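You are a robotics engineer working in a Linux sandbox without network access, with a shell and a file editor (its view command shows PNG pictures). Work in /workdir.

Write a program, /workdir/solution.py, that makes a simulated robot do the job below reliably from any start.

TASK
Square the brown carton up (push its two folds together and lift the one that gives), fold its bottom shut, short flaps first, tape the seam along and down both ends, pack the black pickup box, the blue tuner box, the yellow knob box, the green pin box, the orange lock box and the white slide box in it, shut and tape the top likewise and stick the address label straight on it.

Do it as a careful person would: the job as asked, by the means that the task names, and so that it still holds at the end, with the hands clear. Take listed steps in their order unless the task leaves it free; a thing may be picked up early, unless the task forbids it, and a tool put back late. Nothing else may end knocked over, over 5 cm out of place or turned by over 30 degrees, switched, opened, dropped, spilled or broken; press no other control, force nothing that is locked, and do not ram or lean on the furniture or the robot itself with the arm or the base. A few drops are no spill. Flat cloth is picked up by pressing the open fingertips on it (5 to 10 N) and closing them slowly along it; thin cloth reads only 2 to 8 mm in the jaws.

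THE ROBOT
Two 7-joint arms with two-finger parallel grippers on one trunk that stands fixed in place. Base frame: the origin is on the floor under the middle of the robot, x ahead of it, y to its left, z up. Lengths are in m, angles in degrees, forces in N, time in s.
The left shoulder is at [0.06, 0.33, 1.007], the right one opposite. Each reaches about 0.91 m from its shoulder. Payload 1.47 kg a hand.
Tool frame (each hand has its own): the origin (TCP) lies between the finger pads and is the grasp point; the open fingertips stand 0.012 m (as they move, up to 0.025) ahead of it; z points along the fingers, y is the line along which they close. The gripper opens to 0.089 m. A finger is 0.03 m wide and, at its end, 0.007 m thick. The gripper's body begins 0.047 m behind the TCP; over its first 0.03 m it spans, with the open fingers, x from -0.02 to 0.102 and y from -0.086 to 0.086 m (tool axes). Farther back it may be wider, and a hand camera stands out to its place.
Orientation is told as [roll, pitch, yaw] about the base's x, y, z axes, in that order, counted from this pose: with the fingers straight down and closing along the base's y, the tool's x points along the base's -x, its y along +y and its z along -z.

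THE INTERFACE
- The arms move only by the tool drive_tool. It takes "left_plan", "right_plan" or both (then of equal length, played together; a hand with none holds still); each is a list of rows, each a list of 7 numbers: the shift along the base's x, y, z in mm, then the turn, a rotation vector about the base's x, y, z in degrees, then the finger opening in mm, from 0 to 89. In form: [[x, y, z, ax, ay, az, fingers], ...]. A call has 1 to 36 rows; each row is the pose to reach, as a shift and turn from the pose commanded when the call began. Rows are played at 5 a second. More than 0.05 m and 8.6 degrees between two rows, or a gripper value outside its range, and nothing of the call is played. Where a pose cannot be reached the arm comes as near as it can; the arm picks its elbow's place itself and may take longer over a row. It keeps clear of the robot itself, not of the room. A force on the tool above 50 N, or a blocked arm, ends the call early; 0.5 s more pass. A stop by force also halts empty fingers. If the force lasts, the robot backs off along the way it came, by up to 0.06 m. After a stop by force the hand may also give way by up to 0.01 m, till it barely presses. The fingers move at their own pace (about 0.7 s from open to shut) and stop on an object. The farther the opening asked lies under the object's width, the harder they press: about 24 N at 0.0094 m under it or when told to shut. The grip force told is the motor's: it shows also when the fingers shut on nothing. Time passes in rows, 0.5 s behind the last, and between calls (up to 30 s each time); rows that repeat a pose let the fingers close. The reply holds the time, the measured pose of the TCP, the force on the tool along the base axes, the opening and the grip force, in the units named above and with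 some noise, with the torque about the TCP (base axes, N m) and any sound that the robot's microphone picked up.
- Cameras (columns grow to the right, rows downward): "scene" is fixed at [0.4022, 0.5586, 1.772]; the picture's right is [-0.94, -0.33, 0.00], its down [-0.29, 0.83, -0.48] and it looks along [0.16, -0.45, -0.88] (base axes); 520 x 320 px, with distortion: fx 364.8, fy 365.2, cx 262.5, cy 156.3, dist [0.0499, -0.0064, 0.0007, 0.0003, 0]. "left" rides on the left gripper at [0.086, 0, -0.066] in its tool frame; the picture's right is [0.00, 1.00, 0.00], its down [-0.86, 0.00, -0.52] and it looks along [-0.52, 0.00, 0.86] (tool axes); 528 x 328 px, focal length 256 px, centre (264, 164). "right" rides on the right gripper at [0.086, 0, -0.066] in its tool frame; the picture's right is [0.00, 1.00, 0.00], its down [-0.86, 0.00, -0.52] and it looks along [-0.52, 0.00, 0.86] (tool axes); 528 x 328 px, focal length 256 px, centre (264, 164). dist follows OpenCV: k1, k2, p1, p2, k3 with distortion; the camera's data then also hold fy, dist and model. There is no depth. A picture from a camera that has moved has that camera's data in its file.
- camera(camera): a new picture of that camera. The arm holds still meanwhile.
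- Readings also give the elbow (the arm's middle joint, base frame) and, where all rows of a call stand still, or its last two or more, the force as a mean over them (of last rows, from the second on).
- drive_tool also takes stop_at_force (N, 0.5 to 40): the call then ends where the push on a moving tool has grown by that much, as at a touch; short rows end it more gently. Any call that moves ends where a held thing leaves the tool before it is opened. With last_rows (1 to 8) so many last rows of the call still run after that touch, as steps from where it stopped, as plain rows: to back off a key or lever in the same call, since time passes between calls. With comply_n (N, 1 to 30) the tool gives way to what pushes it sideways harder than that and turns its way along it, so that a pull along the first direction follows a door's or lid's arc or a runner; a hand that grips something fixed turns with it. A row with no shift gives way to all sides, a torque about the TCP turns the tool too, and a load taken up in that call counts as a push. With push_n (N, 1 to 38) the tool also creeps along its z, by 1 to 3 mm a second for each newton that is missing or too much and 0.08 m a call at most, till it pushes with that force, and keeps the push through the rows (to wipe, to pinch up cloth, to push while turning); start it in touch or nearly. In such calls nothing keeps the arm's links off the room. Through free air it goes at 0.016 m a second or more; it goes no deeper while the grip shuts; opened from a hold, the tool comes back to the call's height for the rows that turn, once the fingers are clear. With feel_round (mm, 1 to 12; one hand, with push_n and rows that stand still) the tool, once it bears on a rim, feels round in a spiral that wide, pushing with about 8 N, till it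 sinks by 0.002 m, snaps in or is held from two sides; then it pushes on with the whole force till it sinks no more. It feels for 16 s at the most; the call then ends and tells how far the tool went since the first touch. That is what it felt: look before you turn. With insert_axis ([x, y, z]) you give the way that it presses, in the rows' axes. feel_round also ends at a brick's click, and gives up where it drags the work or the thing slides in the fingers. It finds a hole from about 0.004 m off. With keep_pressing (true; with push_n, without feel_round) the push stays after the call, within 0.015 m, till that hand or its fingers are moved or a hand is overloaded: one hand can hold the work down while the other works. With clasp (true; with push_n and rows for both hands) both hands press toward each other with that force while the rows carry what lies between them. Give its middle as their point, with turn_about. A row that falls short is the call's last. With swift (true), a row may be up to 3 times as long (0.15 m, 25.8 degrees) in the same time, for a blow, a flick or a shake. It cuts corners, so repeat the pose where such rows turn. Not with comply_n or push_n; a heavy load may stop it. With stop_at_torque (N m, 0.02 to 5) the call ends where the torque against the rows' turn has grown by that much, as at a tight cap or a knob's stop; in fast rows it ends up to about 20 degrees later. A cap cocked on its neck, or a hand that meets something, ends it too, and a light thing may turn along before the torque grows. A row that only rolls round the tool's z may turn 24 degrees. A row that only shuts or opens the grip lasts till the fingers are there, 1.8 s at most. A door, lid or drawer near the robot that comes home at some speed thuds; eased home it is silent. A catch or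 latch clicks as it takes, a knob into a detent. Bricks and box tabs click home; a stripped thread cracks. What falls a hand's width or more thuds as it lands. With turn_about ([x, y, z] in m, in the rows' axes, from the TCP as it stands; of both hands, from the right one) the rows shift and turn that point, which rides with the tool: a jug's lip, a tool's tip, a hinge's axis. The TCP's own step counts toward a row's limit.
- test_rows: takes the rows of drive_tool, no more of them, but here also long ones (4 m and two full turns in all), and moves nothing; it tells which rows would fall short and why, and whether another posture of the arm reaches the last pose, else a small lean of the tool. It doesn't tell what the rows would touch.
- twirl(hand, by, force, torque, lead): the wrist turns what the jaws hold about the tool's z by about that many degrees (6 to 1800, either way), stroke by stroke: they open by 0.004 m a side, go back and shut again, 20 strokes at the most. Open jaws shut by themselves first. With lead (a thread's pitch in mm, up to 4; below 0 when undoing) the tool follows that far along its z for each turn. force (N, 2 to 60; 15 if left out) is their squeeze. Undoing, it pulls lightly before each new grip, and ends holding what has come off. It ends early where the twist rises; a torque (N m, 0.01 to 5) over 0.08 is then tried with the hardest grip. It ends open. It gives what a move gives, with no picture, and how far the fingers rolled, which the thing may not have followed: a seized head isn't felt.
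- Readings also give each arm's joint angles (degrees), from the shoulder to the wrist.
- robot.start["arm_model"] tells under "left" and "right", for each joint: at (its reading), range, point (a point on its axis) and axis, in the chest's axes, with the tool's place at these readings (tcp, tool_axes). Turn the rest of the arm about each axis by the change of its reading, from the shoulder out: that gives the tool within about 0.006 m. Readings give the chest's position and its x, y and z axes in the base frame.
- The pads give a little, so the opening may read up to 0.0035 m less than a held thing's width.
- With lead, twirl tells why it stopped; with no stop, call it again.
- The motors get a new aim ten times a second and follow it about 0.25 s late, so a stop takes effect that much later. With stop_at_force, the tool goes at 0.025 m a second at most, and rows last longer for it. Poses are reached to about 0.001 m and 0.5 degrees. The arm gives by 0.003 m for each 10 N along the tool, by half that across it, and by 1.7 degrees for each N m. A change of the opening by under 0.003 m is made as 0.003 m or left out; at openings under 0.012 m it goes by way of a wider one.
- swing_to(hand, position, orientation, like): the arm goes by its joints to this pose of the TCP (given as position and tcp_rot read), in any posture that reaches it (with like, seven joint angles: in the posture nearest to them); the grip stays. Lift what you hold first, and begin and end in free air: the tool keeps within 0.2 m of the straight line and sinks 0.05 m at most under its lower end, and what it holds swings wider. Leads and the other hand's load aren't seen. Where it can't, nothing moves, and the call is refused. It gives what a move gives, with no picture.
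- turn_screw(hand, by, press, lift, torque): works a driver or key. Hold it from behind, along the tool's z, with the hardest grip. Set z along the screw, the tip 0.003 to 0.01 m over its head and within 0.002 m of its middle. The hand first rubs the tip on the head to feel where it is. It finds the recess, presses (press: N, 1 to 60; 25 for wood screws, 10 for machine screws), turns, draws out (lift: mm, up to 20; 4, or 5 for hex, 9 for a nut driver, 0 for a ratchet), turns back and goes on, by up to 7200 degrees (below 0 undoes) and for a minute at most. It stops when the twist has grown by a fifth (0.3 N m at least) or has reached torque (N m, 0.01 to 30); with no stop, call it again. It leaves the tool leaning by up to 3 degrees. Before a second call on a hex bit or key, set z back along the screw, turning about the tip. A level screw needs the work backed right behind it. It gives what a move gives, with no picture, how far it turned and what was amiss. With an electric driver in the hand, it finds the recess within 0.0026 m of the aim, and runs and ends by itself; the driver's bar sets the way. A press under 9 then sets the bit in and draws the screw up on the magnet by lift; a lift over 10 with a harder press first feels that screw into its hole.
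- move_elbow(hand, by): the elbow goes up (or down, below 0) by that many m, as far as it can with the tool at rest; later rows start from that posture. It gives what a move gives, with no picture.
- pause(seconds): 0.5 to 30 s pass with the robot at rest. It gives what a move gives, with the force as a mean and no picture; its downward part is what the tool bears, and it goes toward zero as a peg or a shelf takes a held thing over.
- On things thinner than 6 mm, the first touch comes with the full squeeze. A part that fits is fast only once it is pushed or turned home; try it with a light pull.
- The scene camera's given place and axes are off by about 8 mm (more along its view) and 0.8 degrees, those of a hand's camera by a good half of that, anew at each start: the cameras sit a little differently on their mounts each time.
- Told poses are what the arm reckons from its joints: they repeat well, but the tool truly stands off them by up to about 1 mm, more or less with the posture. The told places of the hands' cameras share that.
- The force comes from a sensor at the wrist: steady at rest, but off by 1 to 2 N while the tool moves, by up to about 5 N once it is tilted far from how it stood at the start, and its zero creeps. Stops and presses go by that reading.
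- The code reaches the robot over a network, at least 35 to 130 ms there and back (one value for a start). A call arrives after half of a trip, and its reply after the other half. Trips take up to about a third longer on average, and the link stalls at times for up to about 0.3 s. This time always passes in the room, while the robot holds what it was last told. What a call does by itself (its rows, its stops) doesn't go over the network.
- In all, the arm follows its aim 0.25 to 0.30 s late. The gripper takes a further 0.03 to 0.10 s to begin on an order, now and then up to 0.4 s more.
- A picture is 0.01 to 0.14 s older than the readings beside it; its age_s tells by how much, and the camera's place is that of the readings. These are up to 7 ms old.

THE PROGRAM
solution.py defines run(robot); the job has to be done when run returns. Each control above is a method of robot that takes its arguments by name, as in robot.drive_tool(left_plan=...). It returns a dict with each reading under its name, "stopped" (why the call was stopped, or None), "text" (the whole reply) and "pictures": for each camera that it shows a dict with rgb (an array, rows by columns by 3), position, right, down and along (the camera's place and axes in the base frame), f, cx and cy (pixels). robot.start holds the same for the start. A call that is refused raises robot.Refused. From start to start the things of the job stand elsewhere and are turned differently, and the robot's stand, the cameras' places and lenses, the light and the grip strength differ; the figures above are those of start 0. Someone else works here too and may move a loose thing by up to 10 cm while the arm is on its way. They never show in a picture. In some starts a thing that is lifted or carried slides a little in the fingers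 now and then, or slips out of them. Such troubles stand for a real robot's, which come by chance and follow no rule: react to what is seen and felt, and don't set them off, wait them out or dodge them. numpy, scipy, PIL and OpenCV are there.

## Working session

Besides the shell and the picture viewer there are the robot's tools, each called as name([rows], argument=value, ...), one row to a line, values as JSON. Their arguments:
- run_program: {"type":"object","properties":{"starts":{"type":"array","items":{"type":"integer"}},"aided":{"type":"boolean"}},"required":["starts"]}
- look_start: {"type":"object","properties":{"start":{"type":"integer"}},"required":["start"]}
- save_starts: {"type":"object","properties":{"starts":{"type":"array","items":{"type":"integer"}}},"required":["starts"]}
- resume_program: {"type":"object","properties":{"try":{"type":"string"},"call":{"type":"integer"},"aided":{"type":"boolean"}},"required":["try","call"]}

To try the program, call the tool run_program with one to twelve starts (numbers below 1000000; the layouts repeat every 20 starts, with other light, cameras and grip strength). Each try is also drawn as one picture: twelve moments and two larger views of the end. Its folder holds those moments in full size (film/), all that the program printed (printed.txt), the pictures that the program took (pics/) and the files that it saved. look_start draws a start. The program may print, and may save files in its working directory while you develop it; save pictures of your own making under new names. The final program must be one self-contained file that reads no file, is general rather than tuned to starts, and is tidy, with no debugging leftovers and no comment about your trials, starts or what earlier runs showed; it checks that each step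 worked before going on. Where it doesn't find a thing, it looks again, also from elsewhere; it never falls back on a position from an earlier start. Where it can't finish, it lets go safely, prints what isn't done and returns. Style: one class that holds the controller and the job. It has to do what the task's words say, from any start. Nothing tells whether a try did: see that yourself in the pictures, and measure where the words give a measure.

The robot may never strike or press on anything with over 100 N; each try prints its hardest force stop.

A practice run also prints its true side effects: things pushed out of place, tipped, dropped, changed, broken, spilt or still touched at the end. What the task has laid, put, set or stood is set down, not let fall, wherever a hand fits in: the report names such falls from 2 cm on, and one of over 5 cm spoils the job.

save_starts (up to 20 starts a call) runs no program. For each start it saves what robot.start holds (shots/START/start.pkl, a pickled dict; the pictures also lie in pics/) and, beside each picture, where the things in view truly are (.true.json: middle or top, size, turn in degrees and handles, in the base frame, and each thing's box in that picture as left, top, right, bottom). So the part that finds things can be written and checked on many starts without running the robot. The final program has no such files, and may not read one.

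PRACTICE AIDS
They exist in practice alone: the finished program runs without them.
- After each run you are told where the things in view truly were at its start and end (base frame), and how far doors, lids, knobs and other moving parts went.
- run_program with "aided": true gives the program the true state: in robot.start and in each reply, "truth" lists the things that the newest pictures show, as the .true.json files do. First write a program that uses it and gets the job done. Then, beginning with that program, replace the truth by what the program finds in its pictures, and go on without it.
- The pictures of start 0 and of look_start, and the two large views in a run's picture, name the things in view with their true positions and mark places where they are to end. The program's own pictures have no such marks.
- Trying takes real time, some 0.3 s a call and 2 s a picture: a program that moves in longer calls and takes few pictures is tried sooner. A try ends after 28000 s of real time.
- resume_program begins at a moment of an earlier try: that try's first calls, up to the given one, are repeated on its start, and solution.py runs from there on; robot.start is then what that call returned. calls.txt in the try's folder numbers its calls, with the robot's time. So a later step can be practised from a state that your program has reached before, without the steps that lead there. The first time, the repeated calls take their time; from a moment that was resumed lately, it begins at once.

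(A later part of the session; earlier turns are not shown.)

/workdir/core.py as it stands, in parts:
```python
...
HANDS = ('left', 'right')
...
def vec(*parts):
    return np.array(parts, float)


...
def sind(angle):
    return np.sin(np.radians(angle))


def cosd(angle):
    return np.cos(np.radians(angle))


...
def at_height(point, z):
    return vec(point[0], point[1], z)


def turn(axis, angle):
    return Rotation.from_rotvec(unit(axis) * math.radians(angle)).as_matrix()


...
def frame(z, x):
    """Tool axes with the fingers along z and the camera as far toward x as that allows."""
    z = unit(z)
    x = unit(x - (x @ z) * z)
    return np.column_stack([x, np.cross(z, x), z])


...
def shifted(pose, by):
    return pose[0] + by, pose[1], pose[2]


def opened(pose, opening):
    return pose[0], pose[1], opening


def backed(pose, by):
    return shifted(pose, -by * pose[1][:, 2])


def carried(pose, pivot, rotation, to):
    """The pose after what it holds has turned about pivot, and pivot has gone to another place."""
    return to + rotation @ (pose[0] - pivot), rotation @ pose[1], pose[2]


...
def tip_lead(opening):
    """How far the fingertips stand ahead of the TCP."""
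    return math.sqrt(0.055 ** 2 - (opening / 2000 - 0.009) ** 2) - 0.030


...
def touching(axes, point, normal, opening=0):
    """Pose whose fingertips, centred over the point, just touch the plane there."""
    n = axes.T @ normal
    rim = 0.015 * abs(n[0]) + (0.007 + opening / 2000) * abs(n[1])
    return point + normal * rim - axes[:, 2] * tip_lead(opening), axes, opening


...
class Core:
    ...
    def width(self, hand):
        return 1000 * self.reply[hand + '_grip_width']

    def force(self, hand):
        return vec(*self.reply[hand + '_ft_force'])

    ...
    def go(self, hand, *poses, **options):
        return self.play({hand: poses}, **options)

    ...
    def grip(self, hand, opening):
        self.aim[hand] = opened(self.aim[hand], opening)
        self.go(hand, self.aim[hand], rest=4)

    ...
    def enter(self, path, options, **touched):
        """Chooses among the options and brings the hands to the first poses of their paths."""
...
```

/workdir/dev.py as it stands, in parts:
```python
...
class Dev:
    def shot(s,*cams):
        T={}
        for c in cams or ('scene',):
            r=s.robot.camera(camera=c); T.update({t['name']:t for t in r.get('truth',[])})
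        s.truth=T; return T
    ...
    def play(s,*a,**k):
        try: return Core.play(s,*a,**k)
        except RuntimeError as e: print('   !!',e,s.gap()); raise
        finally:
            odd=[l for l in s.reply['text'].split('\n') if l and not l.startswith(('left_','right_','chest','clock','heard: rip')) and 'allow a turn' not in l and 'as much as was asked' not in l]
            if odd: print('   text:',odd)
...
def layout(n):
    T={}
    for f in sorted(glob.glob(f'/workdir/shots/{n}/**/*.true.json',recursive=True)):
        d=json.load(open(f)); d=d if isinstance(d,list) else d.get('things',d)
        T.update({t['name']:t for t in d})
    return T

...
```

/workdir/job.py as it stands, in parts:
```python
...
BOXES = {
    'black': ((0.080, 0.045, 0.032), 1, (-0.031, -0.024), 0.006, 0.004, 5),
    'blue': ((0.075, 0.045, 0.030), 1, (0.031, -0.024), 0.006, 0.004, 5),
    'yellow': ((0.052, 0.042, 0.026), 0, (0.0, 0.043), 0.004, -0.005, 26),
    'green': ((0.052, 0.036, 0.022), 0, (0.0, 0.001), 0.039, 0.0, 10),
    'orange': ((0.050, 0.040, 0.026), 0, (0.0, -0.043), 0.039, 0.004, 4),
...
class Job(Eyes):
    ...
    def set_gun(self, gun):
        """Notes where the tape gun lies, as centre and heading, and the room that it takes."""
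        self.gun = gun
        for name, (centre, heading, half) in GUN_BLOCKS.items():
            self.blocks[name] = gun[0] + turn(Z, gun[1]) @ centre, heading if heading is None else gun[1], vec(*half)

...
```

View /workdir/v/a.png

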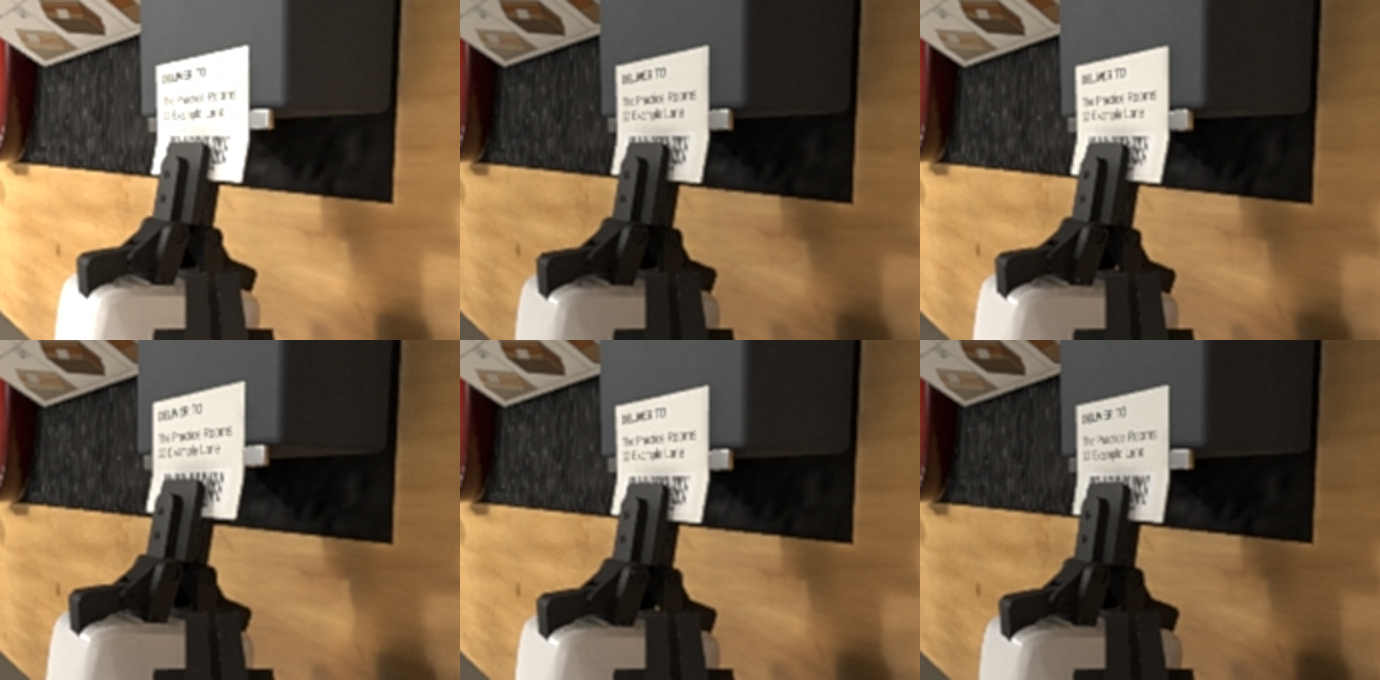

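```bash
cd /workdir && python - <<'EOF'
from dev import layout
T=layout(0)
for k in T:
    if 'label' in k or 'leaflet' in k or 'gun' in k or 'goal' in k: print(T[k])
T=layout(19); print([k for k in T])
EOF
for r in 053 054 055 056 057 060; do for d in runs/${r}_*; do echo "== $d"; cut -c1-170 $d/printed.txt | grep -v "posture\|cost" | head -14; done; done
```

```text
{'name': 'address label', 'centre': [0.72, 0.039, 0.932], 'size': [0.076, 0.06, 0.0], 'yaw': -90.0, 'tilt': 0, 'foot_top_z': [0.931, 0.932], 'box': [205, 103, 235, 129]}
['brown carton', 'black pickup box', 'brown carton inside', 'blue tuner box', 'yellow knob box', 'green pin box', 'orange lock box', 'white slide box', 'address label', 'brown carton left bottom flap', 'brown carton front bottom flap', 'brown carton left wall', 'brown carton back bottom flap', 'brown carton back wall', 'brown carton left top flap', 'brown carton front top flap']
== runs/053_start0
tilt 30 [0.721, 0.039, 0.936] 0 [0.931, 0.942] feeder [0.773, 0.039, 0.893] F [ 2.7 -1.9  5.9] w 0.3 []
tilt 45 [0.723, 0.039, 0.938] 0 [0.931, 0.946] feeder [0.773, 0.039, 0.893] F [ 0.3 -0.8  6.9] w 0.3 []
Traceback (most recent call last):
  File "solution.py", line 12, in run
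    s.go('left',*[carried(p0,hinge,turn(Y,a-15),hinge) for a in (t-10,t-5,t)],rest=1); look(f'tilt {t}')
    ~~~~^^^^^^^^^^^^^^^^^^^^^^^^^^^^^^^^^^^^^^^^^^^^^^^^^^^^^^^^^^^^^^^^^^^^^^^^^^^^^
  File "/workdir/core.py", line 324, in go
    return self.play({hand: poses}, **options)
           ~~~~~~~~~^^^^^^^^^^^^^^^^^^^^^^^^^^
  File "/workdir/core.py", line 319, in play
== runs/054_start0
tilt 30 [0.721, 0.039, 0.936] 0 [0.931, 0.941] feeder [0.773, 0.039, 0.893] F [ 2.2 -1.3  6.2] w 0.3 []
tilt 45 [0.723, 0.039, 0.938] 0 [0.931, 0.946] feeder [0.773, 0.039, 0.893] F [ 2.2 -2.4  6.2] w 0.3 []
pull 0 [0.723, 0.039, 0.938] 0 [0.931, 0.946] feeder [0.773, 0.039, 0.893] F [ 5.4 -2.2  4.6] w 0.3 []
pull 1 [0.723, 0.039, 0.938] 0 [0.931, 0.946] feeder [0.773, 0.039, 0.893] F [10.3 -4.3 -0.1] w 0.3 []
pull 2 [0.721, 0.039, 0.939] 0 [0.931, 0.946] feeder [0.772, 0.039, 0.893] F [11.7 -3.7 -3.4] w 0.3 []
pull 3 [0.72, 0.04, 0.939] 0 [0.931, 0.946] feeder [0.77, 0.039, 0.893] F [10.6 -2.9 -5.5] w 0.3 []
pull 4 [0.717, 0.04, 0.939] 0 [0.931, 0.946] feeder [0.767, 0.039, 0.893] F [ 7.7 -1.2 -7.5] w 0.3 []
pull 5 [0.714, 0.041, 0.939] 0 [0.931, 0.947] feeder [0.764, 0.04, 0.893] F [  5.8  -0.3 -10.6] w 0.3 []
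pull 6 [0.712, 0.041, 0.94] 0 [0.932, 0.947] feeder [0.762, 0.04, 0.894] F [  5.5  -0.5 -12.3] w 0.3 []
== runs/055_start16
       l: strain 0.6@3.0/4 q=[15, 55, 38, 42, -32, 88, -50] short 7 feeder 37@0.5 | r: strain 0.1@0.0/1 q=[-35, 48, 32, 93, 66, 83, -132] short 0 table 34@0.0
2 shut [0.67, -0.011, 0.934] 0 [0.931, 0.937] fd [0.723, -0.011, 0.893] F [-0.4 -0.3  0.2] []
2 tilt 40 [0.672, -0.011, 0.938] 0 [0.931, 0.945] fd [0.723, -0.011, 0.893] F [-0.6 -0.7 -0.2] []
2 tilt 60 [0.675, -0.011, 0.94] 0 [0.931, 0.949] fd [0.723, -0.011, 0.893] F [-0.5 -1.2  0.1] []
2 tilt 75 [0.677, -0.011, 0.941] 0 [0.931, 0.951] fd [0.723, -0.011, 0.893] F [-0.6 -1.3  0.5] []
2 tilt 88 [0.679, -0.011, 0.942] 0 [0.931, 0.952] fd [0.723, -0.011, 0.893] F [-2.2  0.2  0.9] []
2 pull 0 [0.679, -0.011, 0.942] 0 [0.931, 0.952] fd [0.723, -0.011, 0.893] F [-0.2 -1.2 -2.9] []
2 pull 1 [0.679, -0.011, 0.942] 0 [0.931, 0.952] fd [0.723, -0.011, 0.893] F [-0.7 -0.6 -5.3] []
2 pull 2 [0.68, -0.011, 0.942] 0 [0.931, 0.952] fd [0.723, -0.011, 0.893] F [-1.7  0.7 -5.7] []
2 pull 3 [0.68, -0.011, 0.942] 0 [0.931, 0.952] fd [0.723, -0.011, 0.893] F [-0.4 -0.3 -6.2] []
2 pull 4 [0.67, -0.011, 0.931] 0 [0.931, 0.932] fd [0.723, -0.011, 0.893] F [-1.1 -0.6  0.4] []
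2 pull 5 [0.67, -0.011, 0.931] 0 [0.931, 0.932] fd [0.723, -0.011, 0.893] F [-0.6 -0.7  0.9] []
== runs/055_start19
0 shut [0.62, -0.011, 0.932] 0 [0.931, 0.932] fd [0.673, -0.011, 0.893] F [ 1.3 -1.9  0. ] []
0 pull 0 [0.62, -0.011, 0.932] 0 [0.931, 0.932] fd [0.673, -0.011, 0.893] F [ 4.3 -0.8 -0.1] []
0 pull 1 [0.619, -0.011, 0.932] 0 [0.931, 0.932] fd [0.672, -0.011, 0.893] F [ 8.6 -2.8 -0.1] []
0 pull 2 [0.617, -0.01, 0.932] 0 [0.931, 0.932] fd [0.67, -0.011, 0.893] F [11.  -2.5 -0.1] []
0 pull 3 [0.613, -0.01, 0.932] 0 [0.931, 0.932] fd [0.666, -0.011, 0.893] F [ 8.8 -0.6 -0.1] []
0 pull 4 [0.611, -0.009, 0.932] 0 [0.931, 0.932] fd [0.664, -0.01, 0.893] F [ 9.3 -1.4 -0.3] []
0 pull 5 [0.607, -0.009, 0.932] 0 [0.931, 0.932] fd [0.66, -0.01, 0.893] F [7.7 0.  0.2] []
== runs/055_start7
1 shut [0.62, -0.061, 0.933] 0 [0.931, 0.936] fd [0.673, -0.061, 0.893] F [ 0.5 -1.6  0. ] []
1 pull 0 [0.62, -0.061, 0.934] 0 [0.931, 0.936] fd [0.673, -0.061, 0.893] F [-2.4  1.1 -3.2] []
1 pull 1 [0.622, -0.061, 0.936] 1 [0.933, 0.94] fd [0.674, -0.061, 0.895] F [-2.8  0.2 -8.2] []
1 pull 2 [0.624, -0.061, 0.939] 3 [0.935, 0.943] fd [0.675, -0.061, 0.896] F [-2.5 -0.5 -8.3] []
1 pull 3 [0.625, -0.061, 0.941] 4 [0.936, 0.945] fd [0.676, -0.061, 0.897] F [-3.5  1.7 -7.7] []
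1 pull 4 [0.627, -0.061, 0.943] 5 [0.938, 0.948] fd [0.676, -0.061, 0.898] F [-0.7  0.4 -9.5] []
1 pull 5 [0.628, -0.061, 0.944] 5 [0.939, 0.95] fd [0.677, -0.061, 0.899] F [-0.5  0.  -9.3] []
== runs/056_start19
shut [0.62, -0.011, 0.934] 0 [0.931, 0.937] fd [0.673, -0.011, 0.893] F [-3.5  3.1  0.2] 23.5 ["left joints allow a turn about the tool's z of: [360.0, -140.0]"]
pull 0 [0.62, -0.011, 0.934] 0 [0.931, 0.937] fd [0.673, -0.011, 0.893] F [ 3.5 -1.2 -4.2] 23.3 ["left joints allow a turn about the tool's z of: [360.0, -140.0]"]
pull 1 [0.62, -0.011, 0.934] 0 [0.931, 0.937] fd [0.673, -0.011, 0.893] F [10.2 -3.3 -6.3] 24.0 ["left joints allow a turn about the tool's z of: [360.0, -140.0]"]
pull 2 [0.62, -0.011, 0.934] 0 [0.931, 0.938] fd [0.673, -0.011, 0.893] F [14.6 -4.2 -8.4] 23.9 ["left joints allow a turn about the tool's z of: [360.0, -140.0]"]
pull 3 [0.62, -0.011, 0.934] 0 [0.931, 0.938] fd [0.673, -0.011, 0.893] F [ 18.5  -5.4 -11.8] 23.3 ["left joints allow a turn about the tool's z of: [360.0, -140.0]"]
pull 4 [0.619, -0.009, 0.934] 0 [0.931, 0.938] fd [0.672, -0.01, 0.893] F [ 20.   -4.4 -13.5] 23.8 ["left joints allow a turn about the tool's z of: [360.0, -140.0]"]
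pull 5 [0.618, -0.008, 0.935] 0 [0.931, 0.938] fd [0.671, -0.009, 0.893] F [ 19.9  -2.1 -14.8] 23.9 ["left joints allow a turn about the tool's z of: [360.0, -140.0]"]
pull 6 [0.618, -0.008, 0.935] 0 [0.931, 0.939] fd [0.67, -0.009, 0.893] F [ 21.   -1.2 -14.8] 22.8 ["left joints allow a turn about the tool's z of: [360.0, -140.0]"]
pull 7 [0.618, -0.007, 0.936] 0 [0.931, 0.941] fd [0.67, -0.009, 0.893] F [ 19.4  -1.2 -15.9] 24.7 ["left joints allow a turn about the tool's z of: [240.0, -140.0]"]
pull 8 [0.618, -0.008, 0.937] 0 [0.931, 0.943] fd [0.67, -0.009, 0.893] F [ 17.5   0.4 -13.8] 23.9 ["left joints allow a turn about the tool's z of: [240.0, -140.0]"]
pull 9 [0.617, -0.007, 0.932] 0 [0.931, 0.932] fd [0.67, -0.009, 0.893] F [ 0.   0.3 -0.7] 22.9 ["left joints allow a turn about the tool's z of: [240.0, -140.0]"]
== runs/057_start19
       r: strain 2.3@2.0/4 q=[-14, 51, 62, 131, -159, 102, 43] short 3 table 8@2.0 | l: strain 0.1@0.0/1 q=[-40, 43, 40, 107, 68, 76, -138] short 0 table 27@0.0
shut [0.62, -0.011, 0.933] 0 [0.931, 0.936] fd [0.673, -0.011, 0.893] F [-2.6 -2.   0. ] []
back [0.619, -0.012, 0.933] 0 [0.931, 0.936] fd [0.672, -0.011, 0.893] F [8.1 3.4 0.1] []
side [0.619, -0.011, 0.933] 0 [0.931, 0.935] fd [0.672, -0.011, 0.893] F [ -8.7 -11.5   1.9] []
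side2 [0.618, -0.012, 0.933] 0 [0.931, 0.936] fd [0.671, -0.012, 0.893] F [-0.6  5.8  0.3] []
up [0.62, -0.011, 0.935] 1 [0.933, 0.938] fd [0.672, -0.011, 0.895] F [-2.5 -2.4 -7.8] []
down [0.618, -0.011, 0.933] 0 [0.931, 0.936] fd [0.671, -0.011, 0.893] F [-6.  -4.5  0.1] []
push [0.619, -0.011, 0.934] 0 [0.931, 0.936] fd [0.671, -0.011, 0.894] F [-10.9  -5.2  -2.9] []
bent down [0.618, -0.011, 0.931] 0 [0.929, 0.932] fd [0.671, -0.011, 0.893] F [-5.5 -3.  -5.1] []
bent up [0.621, -0.011, 0.938] 0 [0.931, 0.945] fd [0.671, -0.011, 0.893] F [ 0.9  2.2 -7.2] []
open [0.618, -0.011, 0.932] 0 [0.931, 0.933] fd [0.671, -0.011, 0.893] F [0.3 0.5 0.2] []
away [0.618, -0.011, 0.931] 0 [0.931, 0.932] fd [0.671, -0.011, 0.893] F [-0.1  0.7  0.5] []
== runs/060_start19
shut 0.019 [0.62, -0.011, 0.933] 0 [0.931, 0.936] fd [0.673, -0.011, 0.893] F [-1.6  1.4 -0.1] 0.4 []
pull [0.619, -0.011, 0.934] 0 [0.931, 0.936] fd [0.672, -0.011, 0.893] F [ 8.8 -2.9 -6.3] 0.4 []
shut 0.023 [0.619, -0.011, 0.934] 0 [0.931, 0.936] fd [0.672, -0.011, 0.893] F [-0.5  0.  -2.1] 0.8 []
pull [0.618, -0.009, 0.934] 0 [0.931, 0.936] fd [0.671, -0.01, 0.893] F [ 7.4 -1.6 -7.9] 0.8 []
tilt 50 [0.619, -0.009, 0.939] 0 [0.931, 0.947] fd [0.671, -0.01, 0.893] F [ 5.  -2.8 -8.5] 0.4 []
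tilt 70 [0.619, -0.009, 0.941] 0 [0.931, 0.951] fd [0.671, -0.01, 0.893] F [-2.8  1.1 -6. ] 0.4 []
tilt 85 [0.619, -0.009, 0.942] 0 [0.931, 0.952] fd [0.671, -0.01, 0.893] F [-4.7  1.2 -3.8] 0.4 []
tilt 95 [0.619, -0.009, 0.942] 0 [0.931, 0.952] fd [0.671, -0.01, 0.893] F [-4.   0.6 -3.3] 0.4 []
```

```bash
cd /workdir && cut -c1-150 runs/052_start0/printed.txt | tail -8; cat > solution.py <<'EOF'
import sys; sys.path.insert(0,'/workdir')
from job import *
from dev import Dev,layout
class J(Dev,Job): quiet=True
def run(robot):
    s=J(robot); T={t['name']:t for t in robot.start['truth']}; L=vec(*T['address label']['centre'])
    for b in BOXES:
        t=[T[k] for k in T if k.startswith(b+' ')][0]; s.blocks[b]=(vec(*t['centre']),t['yaw'],vec(*t['size'])/2)
    s.blocks['feeder']=(at_height(L+vec(.053,0,0),.891),0,vec(.06,.06,.04)); s.set_gun((at_height(L+vec(-.12,-.46,0),.879),3))
    s.play({h:[opened(s.aim[h],0)] for h in HANDS},rest=4)
    H='left'; F0={}
    def look(tag):
        F={h:(s.force(h)-F0[h]).round(1) for h in HANDS}; T=s.shot('scene','right'); t=T.get('address label',{}); fd=T.get('label feeder',{}).get('centre')
        print(tag,t.get('centre'),t.get('tilt'),'fd',fd,'FL',F['left'],'FR',F['right'],s.width(H)); return t.get('centre'),fd
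    def pinch(side,opening=0,tilt=5,depth=.018):
        z=cosd(tilt)*X-sind(tilt)*Z
        return L-.01*X-z*(.02-depth+tip_lead(0)),frame(z,side*Y),opening
    def top(o,x,up): return touching(frame(.45*Y-Z,o*Y),L+x*X+up*Z,Z)
    def path(h,o):
        if h==H: return [backed(pinch(o,24),.06),pinch(o,24)]
        return [top(o,.015,.04),top(o,.015,0)]
    o=s.enter(path,{H:[1,-1],'right':[1,-1]},feeder=0); r=o['right']; o=o[H]
    s.go('right',top(r,.015,.008),rest=2); F0.update({h:s.force(h) for h in HANDS})
    s.go('right',top(r,.015,-.003),step=.003,rest=3); look('pressed')
    s.go('right',top(r,.007,-.003),step=.002,rest=2); look('slid')
    s.go('right',top(r,.015,-.003),top(r,.015,.004),step=.003)
    s.go(H,pinch(o,24),step=.01,rest=2); s.grip(H,0); p=s.aim[H]; look('shut')
    s.go('right',top(r,.015,-.001),step=.003,rest=2)
    s.go(H,shifted(p,vec(-.003,0,.002)),rest=2); look('pull+press')
    s.go('right',top(r,.015,.06),step=.02); look('pull'); s.go(H,p)
    s.go(H,carried(p,L-.02*X,turn(Z,4),L-.02*X),rest=2); look('yaw'); s.go(H,p)
    s.go(H,carried(p,L-.02*X,turn(X,10),L-.02*X),rest=2); look('roll'); s.go(H,p)
    s.go(H,shifted(p,vec(-.03,0,0)),step=.1,rest=2,swift=True); look('jerk')
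    s.go(H,shifted(p,vec(-.07,0,0)),step=.005,rest=2); look('drag')
    s.go(H,shifted(p,vec(-.07,0,.05)),step=.005,rest=2); look('lift')
EOF
```

```text
in {'centre': [0.72, 0.039, 0.932], 'size': [0.076, 0.06, 0.0], 'yaw': -90.0, 'tilt': 0, 'foot_top_z': [0.931, 0.932]} F [-0.2 -0.5  1.7] w 24.0 []
shut {'centre': [0.72, 0.039, 0.934], 'size': [0.076, 0.06, 0.0], 'yaw': -90.0, 'tilt': 0, 'foot_top_z': [0.931, 0.937]} F [ 3.7 -2.9  4. ] w 0.3 []
peel 0 {'centre': [0.719, 0.04, 0.934], 'size': [0.076, 0.06, 0.0], 'yaw': -91.0, 'tilt': 0, 'foot_top_z': [0.931, 0.937]} F [11.1 -3.5 -5.2] w 0.3 []
peel 1 {'centre': [0.71, 0.04, 0.935], 'size': [0.076, 0.06, 0.0], 'yaw': -91.0, 'tilt': 0, 'foot_top_z': [0.932, 0.939]} F [  5.   -0.7 -11.4] w 0.3 
peel 2 {'centre': [0.706, 0.041, 0.942], 'size': [0.076, 0.06, 0.0], 'yaw': -91.0, 'tilt': 4, 'foot_top_z': [0.937, 0.946]} F [  5.   -0.5 -12.1] w 0.
peel 3 {'centre': [0.701, 0.041, 0.948], 'size': [0.076, 0.06, 0.0], 'yaw': -91.0, 'tilt': 8, 'foot_top_z': [0.942, 0.954]} F [  4.8  -0.3 -12.4] w 0.
peel 4 {'centre': [0.695, 0.041, 0.957], 'size': [0.076, 0.06, 0.0], 'yaw': -91.0, 'tilt': 14, 'foot_top_z': [0.949, 0.965]} F [  3.6  -0.5 -11.5] w 0
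peel 5 {'centre': [0.69, 0.041, 0.962], 'size': [0.076, 0.06, 0.0], 'yaw': -91.0, 'tilt': 17, 'foot_top_z': [0.952, 0.971]} F [  4.3  -0.7 -13.1] w 0.
```

run_program(starts=[19], aided=true)

```text
start 19: the program ran to its end; ended at 44 s after 46 calls; force stops 0; side effects: sh label is still touched; picture: runs/074_start19/film.png
truly, at the start (base frame, m): brown carton middle [0.432, -0.105, 0.852], turned -68.0 degrees; black pickup box middle [0.367, 0.112, 0.866], turned -23.0 degrees; brown carton inside top [0.395, -0.12, 0.923], turned -68.0 degrees; blue tuner box middle [0.398, 0.319, 0.865], turned 33.0 degrees; yellow knob box middle [0.52, 0.08, 0.863], turned 166.0 degrees; green pin box middle [0.374, 0.201, 0.861], turned -113.0 degrees; orange lock box middle [0.527, 0.291, 0.863], turned -166.0 degrees; white slide box middle [0.542, 0.162, 0.865], turned -52.0 degrees; address label middle [0.62, -0.011, 0.932], turned -90.0 degrees; brown carton left bottom flap middle [0.347, -0.102, 0.858], turned to 0.0 degrees (shut 90.0, open 0.0); brown carton front bottom flap middle [0.356, -0.136, 0.852], turned to 0.0 degrees (shut 90.0, open 0.0); brown carton left wall middle [0.419, -0.073, 0.858], turned to 2.0 degrees (shut 90.0, open 0.0); brown carton back bottom flap middle [0.409, -0.265, 0.861], turned to 0.0 degrees (shut 90.0, open 0.0); brown carton back wall middle [0.484, -0.235, 0.861], turned to 178.0 degrees (shut 90.0, open 0.0); brown carton left top flap middle [0.49, -0.043, 0.858], turned to 0.0 degrees (shut 90.0, open 0.0); brown carton front top flap middle [0.507, -0.075, 0.852], turned to 0.0 degrees (shut 90.0, open 0.0)
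truly, at the end (base frame, m): brown carton middle [0.432, -0.105, 0.852], turned -68.0 degrees; black pickup box middle [0.367, 0.112, 0.866], turned -23.0 degrees; blue tuner box middle [0.398, 0.319, 0.865], turned 33.0 degrees; yellow knob box middle [0.52, 0.08, 0.863], turned 166.0 degrees; green pin box middle [0.374, 0.201, 0.861], turned -113.0 degrees; orange lock box middle [0.527, 0.291, 0.863], turned -166.0 degrees; white slide box middle [0.542, 0.162, 0.865], turned -52.0 degrees; address label middle [0.549, -0.011, 0.984], turned -90.0 degrees; label feeder middle [0.673, -0.011, 0.893], turned -90.0 degrees; brown carton left top flap middle [0.49, -0.043, 0.858], turned to 0.0 degrees (shut 90.0, open 0.0); brown carton front top flap middle [0.507, -0.075, 0.852], turned to 0.0 degrees (shut 90.0, open 0.0); brown carton left wall middle [0.419, -0.073, 0.858], turned to 2.0 degrees (shut 90.0, open 0.0); brown carton left bottom flap middle [0.347, -0.102, 0.858], turned to 0.0 degrees (shut 90.0, open 0.0); brown carton back top flap middle [0.56, -0.204, 0.861], turned to 0.0 degrees (shut 90.0, open 0.0); brown carton front bottom flap middle [0.356, -0.136, 0.852], turned to 0.0 degrees (shut 90.0, open 0.0); brown carton back wall middle [0.484, -0.235, 0.861], turned to 178.0 degrees (shut 90.0, open 0.0)
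truly, parts that move: brown carton left bottom flap turns from 90 (shut) to 0 (open) degrees: 0 at the start, 0 to 0 on the way, 0 at the end; brown carton front bottom flap turns from 90 (shut) to 0 (open) degrees: 0 at the start, 0 to 0 on the way, 0 at the end; brown carton left wall turns from 90 (shut) to 0 (open) degrees: 2 at the start, 2 to 2 on the way, 2 at the end; brown carton back bottom flap turns from 90 (shut) to 0 (open) degrees: 0 at the start, 0 to 0 on the way, 0 at the end; brown carton back wall turns from 90 (shut) to 0 (open) degrees: 178 at the start, 178 to 178 on the way, 178 at the end; brown carton left top flap turns from 90 (shut) to 0 (open) degrees: 0 at the start, 0 to 0 on the way, 0 at the end; brown carton front top flap turns from 90 (shut) to 0 (open) degrees: 0 at the start, 0 to 0 on the way, 0 at the end; brown carton back top flap turns from 90 (shut) to 0 (open) degrees: 0 at the start, 0 to 0 on the way, 0 at the end
pressed [0.62, -0.011, 0.931] 0 fd [0.673, -0.011, 0.893] FL [ 0.1 -0.1 -0.1] FR [-0.5 -0.5  3.8] 23.900000000000002
slid [0.62, -0.011, 0.931] 0 fd [0.673, -0.011, 0.893] FL [ 0.1  0.  -0.2] FR [ 2.4 -0.4  3.7] 23.900000000000002
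shut [0.62, -0.011, 0.934] 1 fd [0.673, -0.011, 0.893] FL [-0.5 -0.2 -0.4] FR [0.6 0.  0. ] 0.4
pull+press [0.617, -0.011, 0.934] 13 fd [0.673, -0.011, 0.893] FL [-1.3 -0.3  0.8] FR [0.6 0.1 0.2] 0.4
pull [0.617, -0.011, 0.934] 7 fd [0.673, -0.011, 0.893] FL [-0.4 -0.4 -0.1] FR [ 0.5 -0.1 -0.5] 0.4
yaw [0.619, -0.012, 0.932] 0 fd [0.673, -0.011, 0.893] FL [-2.5 -0.9 -3.5] FR [ 0.4  0.  -0.1] 0.4
roll [0.619, -0.011, 0.934] 0 fd [0.673, -0.011, 0.893] FL [-2.7 -0.9 -4.8] FR [ 0.3 -0.1 -0.1] 4.4
jerk [0.589, -0.011, 0.934] 4 fd [0.673, -0.011, 0.893] FL [-0.2  0.6 -0.3] FR [ 0.4 -0.3 -0.1] 0.4
drag [0.55, -0.011, 0.934] 3 fd [0.673, -0.011, 0.893] FL [ 0.5 -0.1 -0.2] FR [ 0.4 -0.3 -0.1] 0.4
lift [0.549, -0.011, 0.984] 2 fd [0.673, -0.011, 0.893] FL [ 0.2  0.2 -0.5] FR [ 0.3 -0.3 -0.1] 0.4
```

```bash
cd /workdir && ls && wc -l core.py eyes.py job.py dev.py
```

```text
__pycache__
aik.py
base.py
core.py
dev.py
dry.py
drypack.py
exp_square.py
eyes.py
fake.py
full_aided.py
geo.py
job.py
kin.py
mont.py
pics
runs
shots
solution.py
start0
steps.py
tr.py
v
  490 core.py
   74 eyes.py
  554 job.py
  102 dev.py
 1220 total
```

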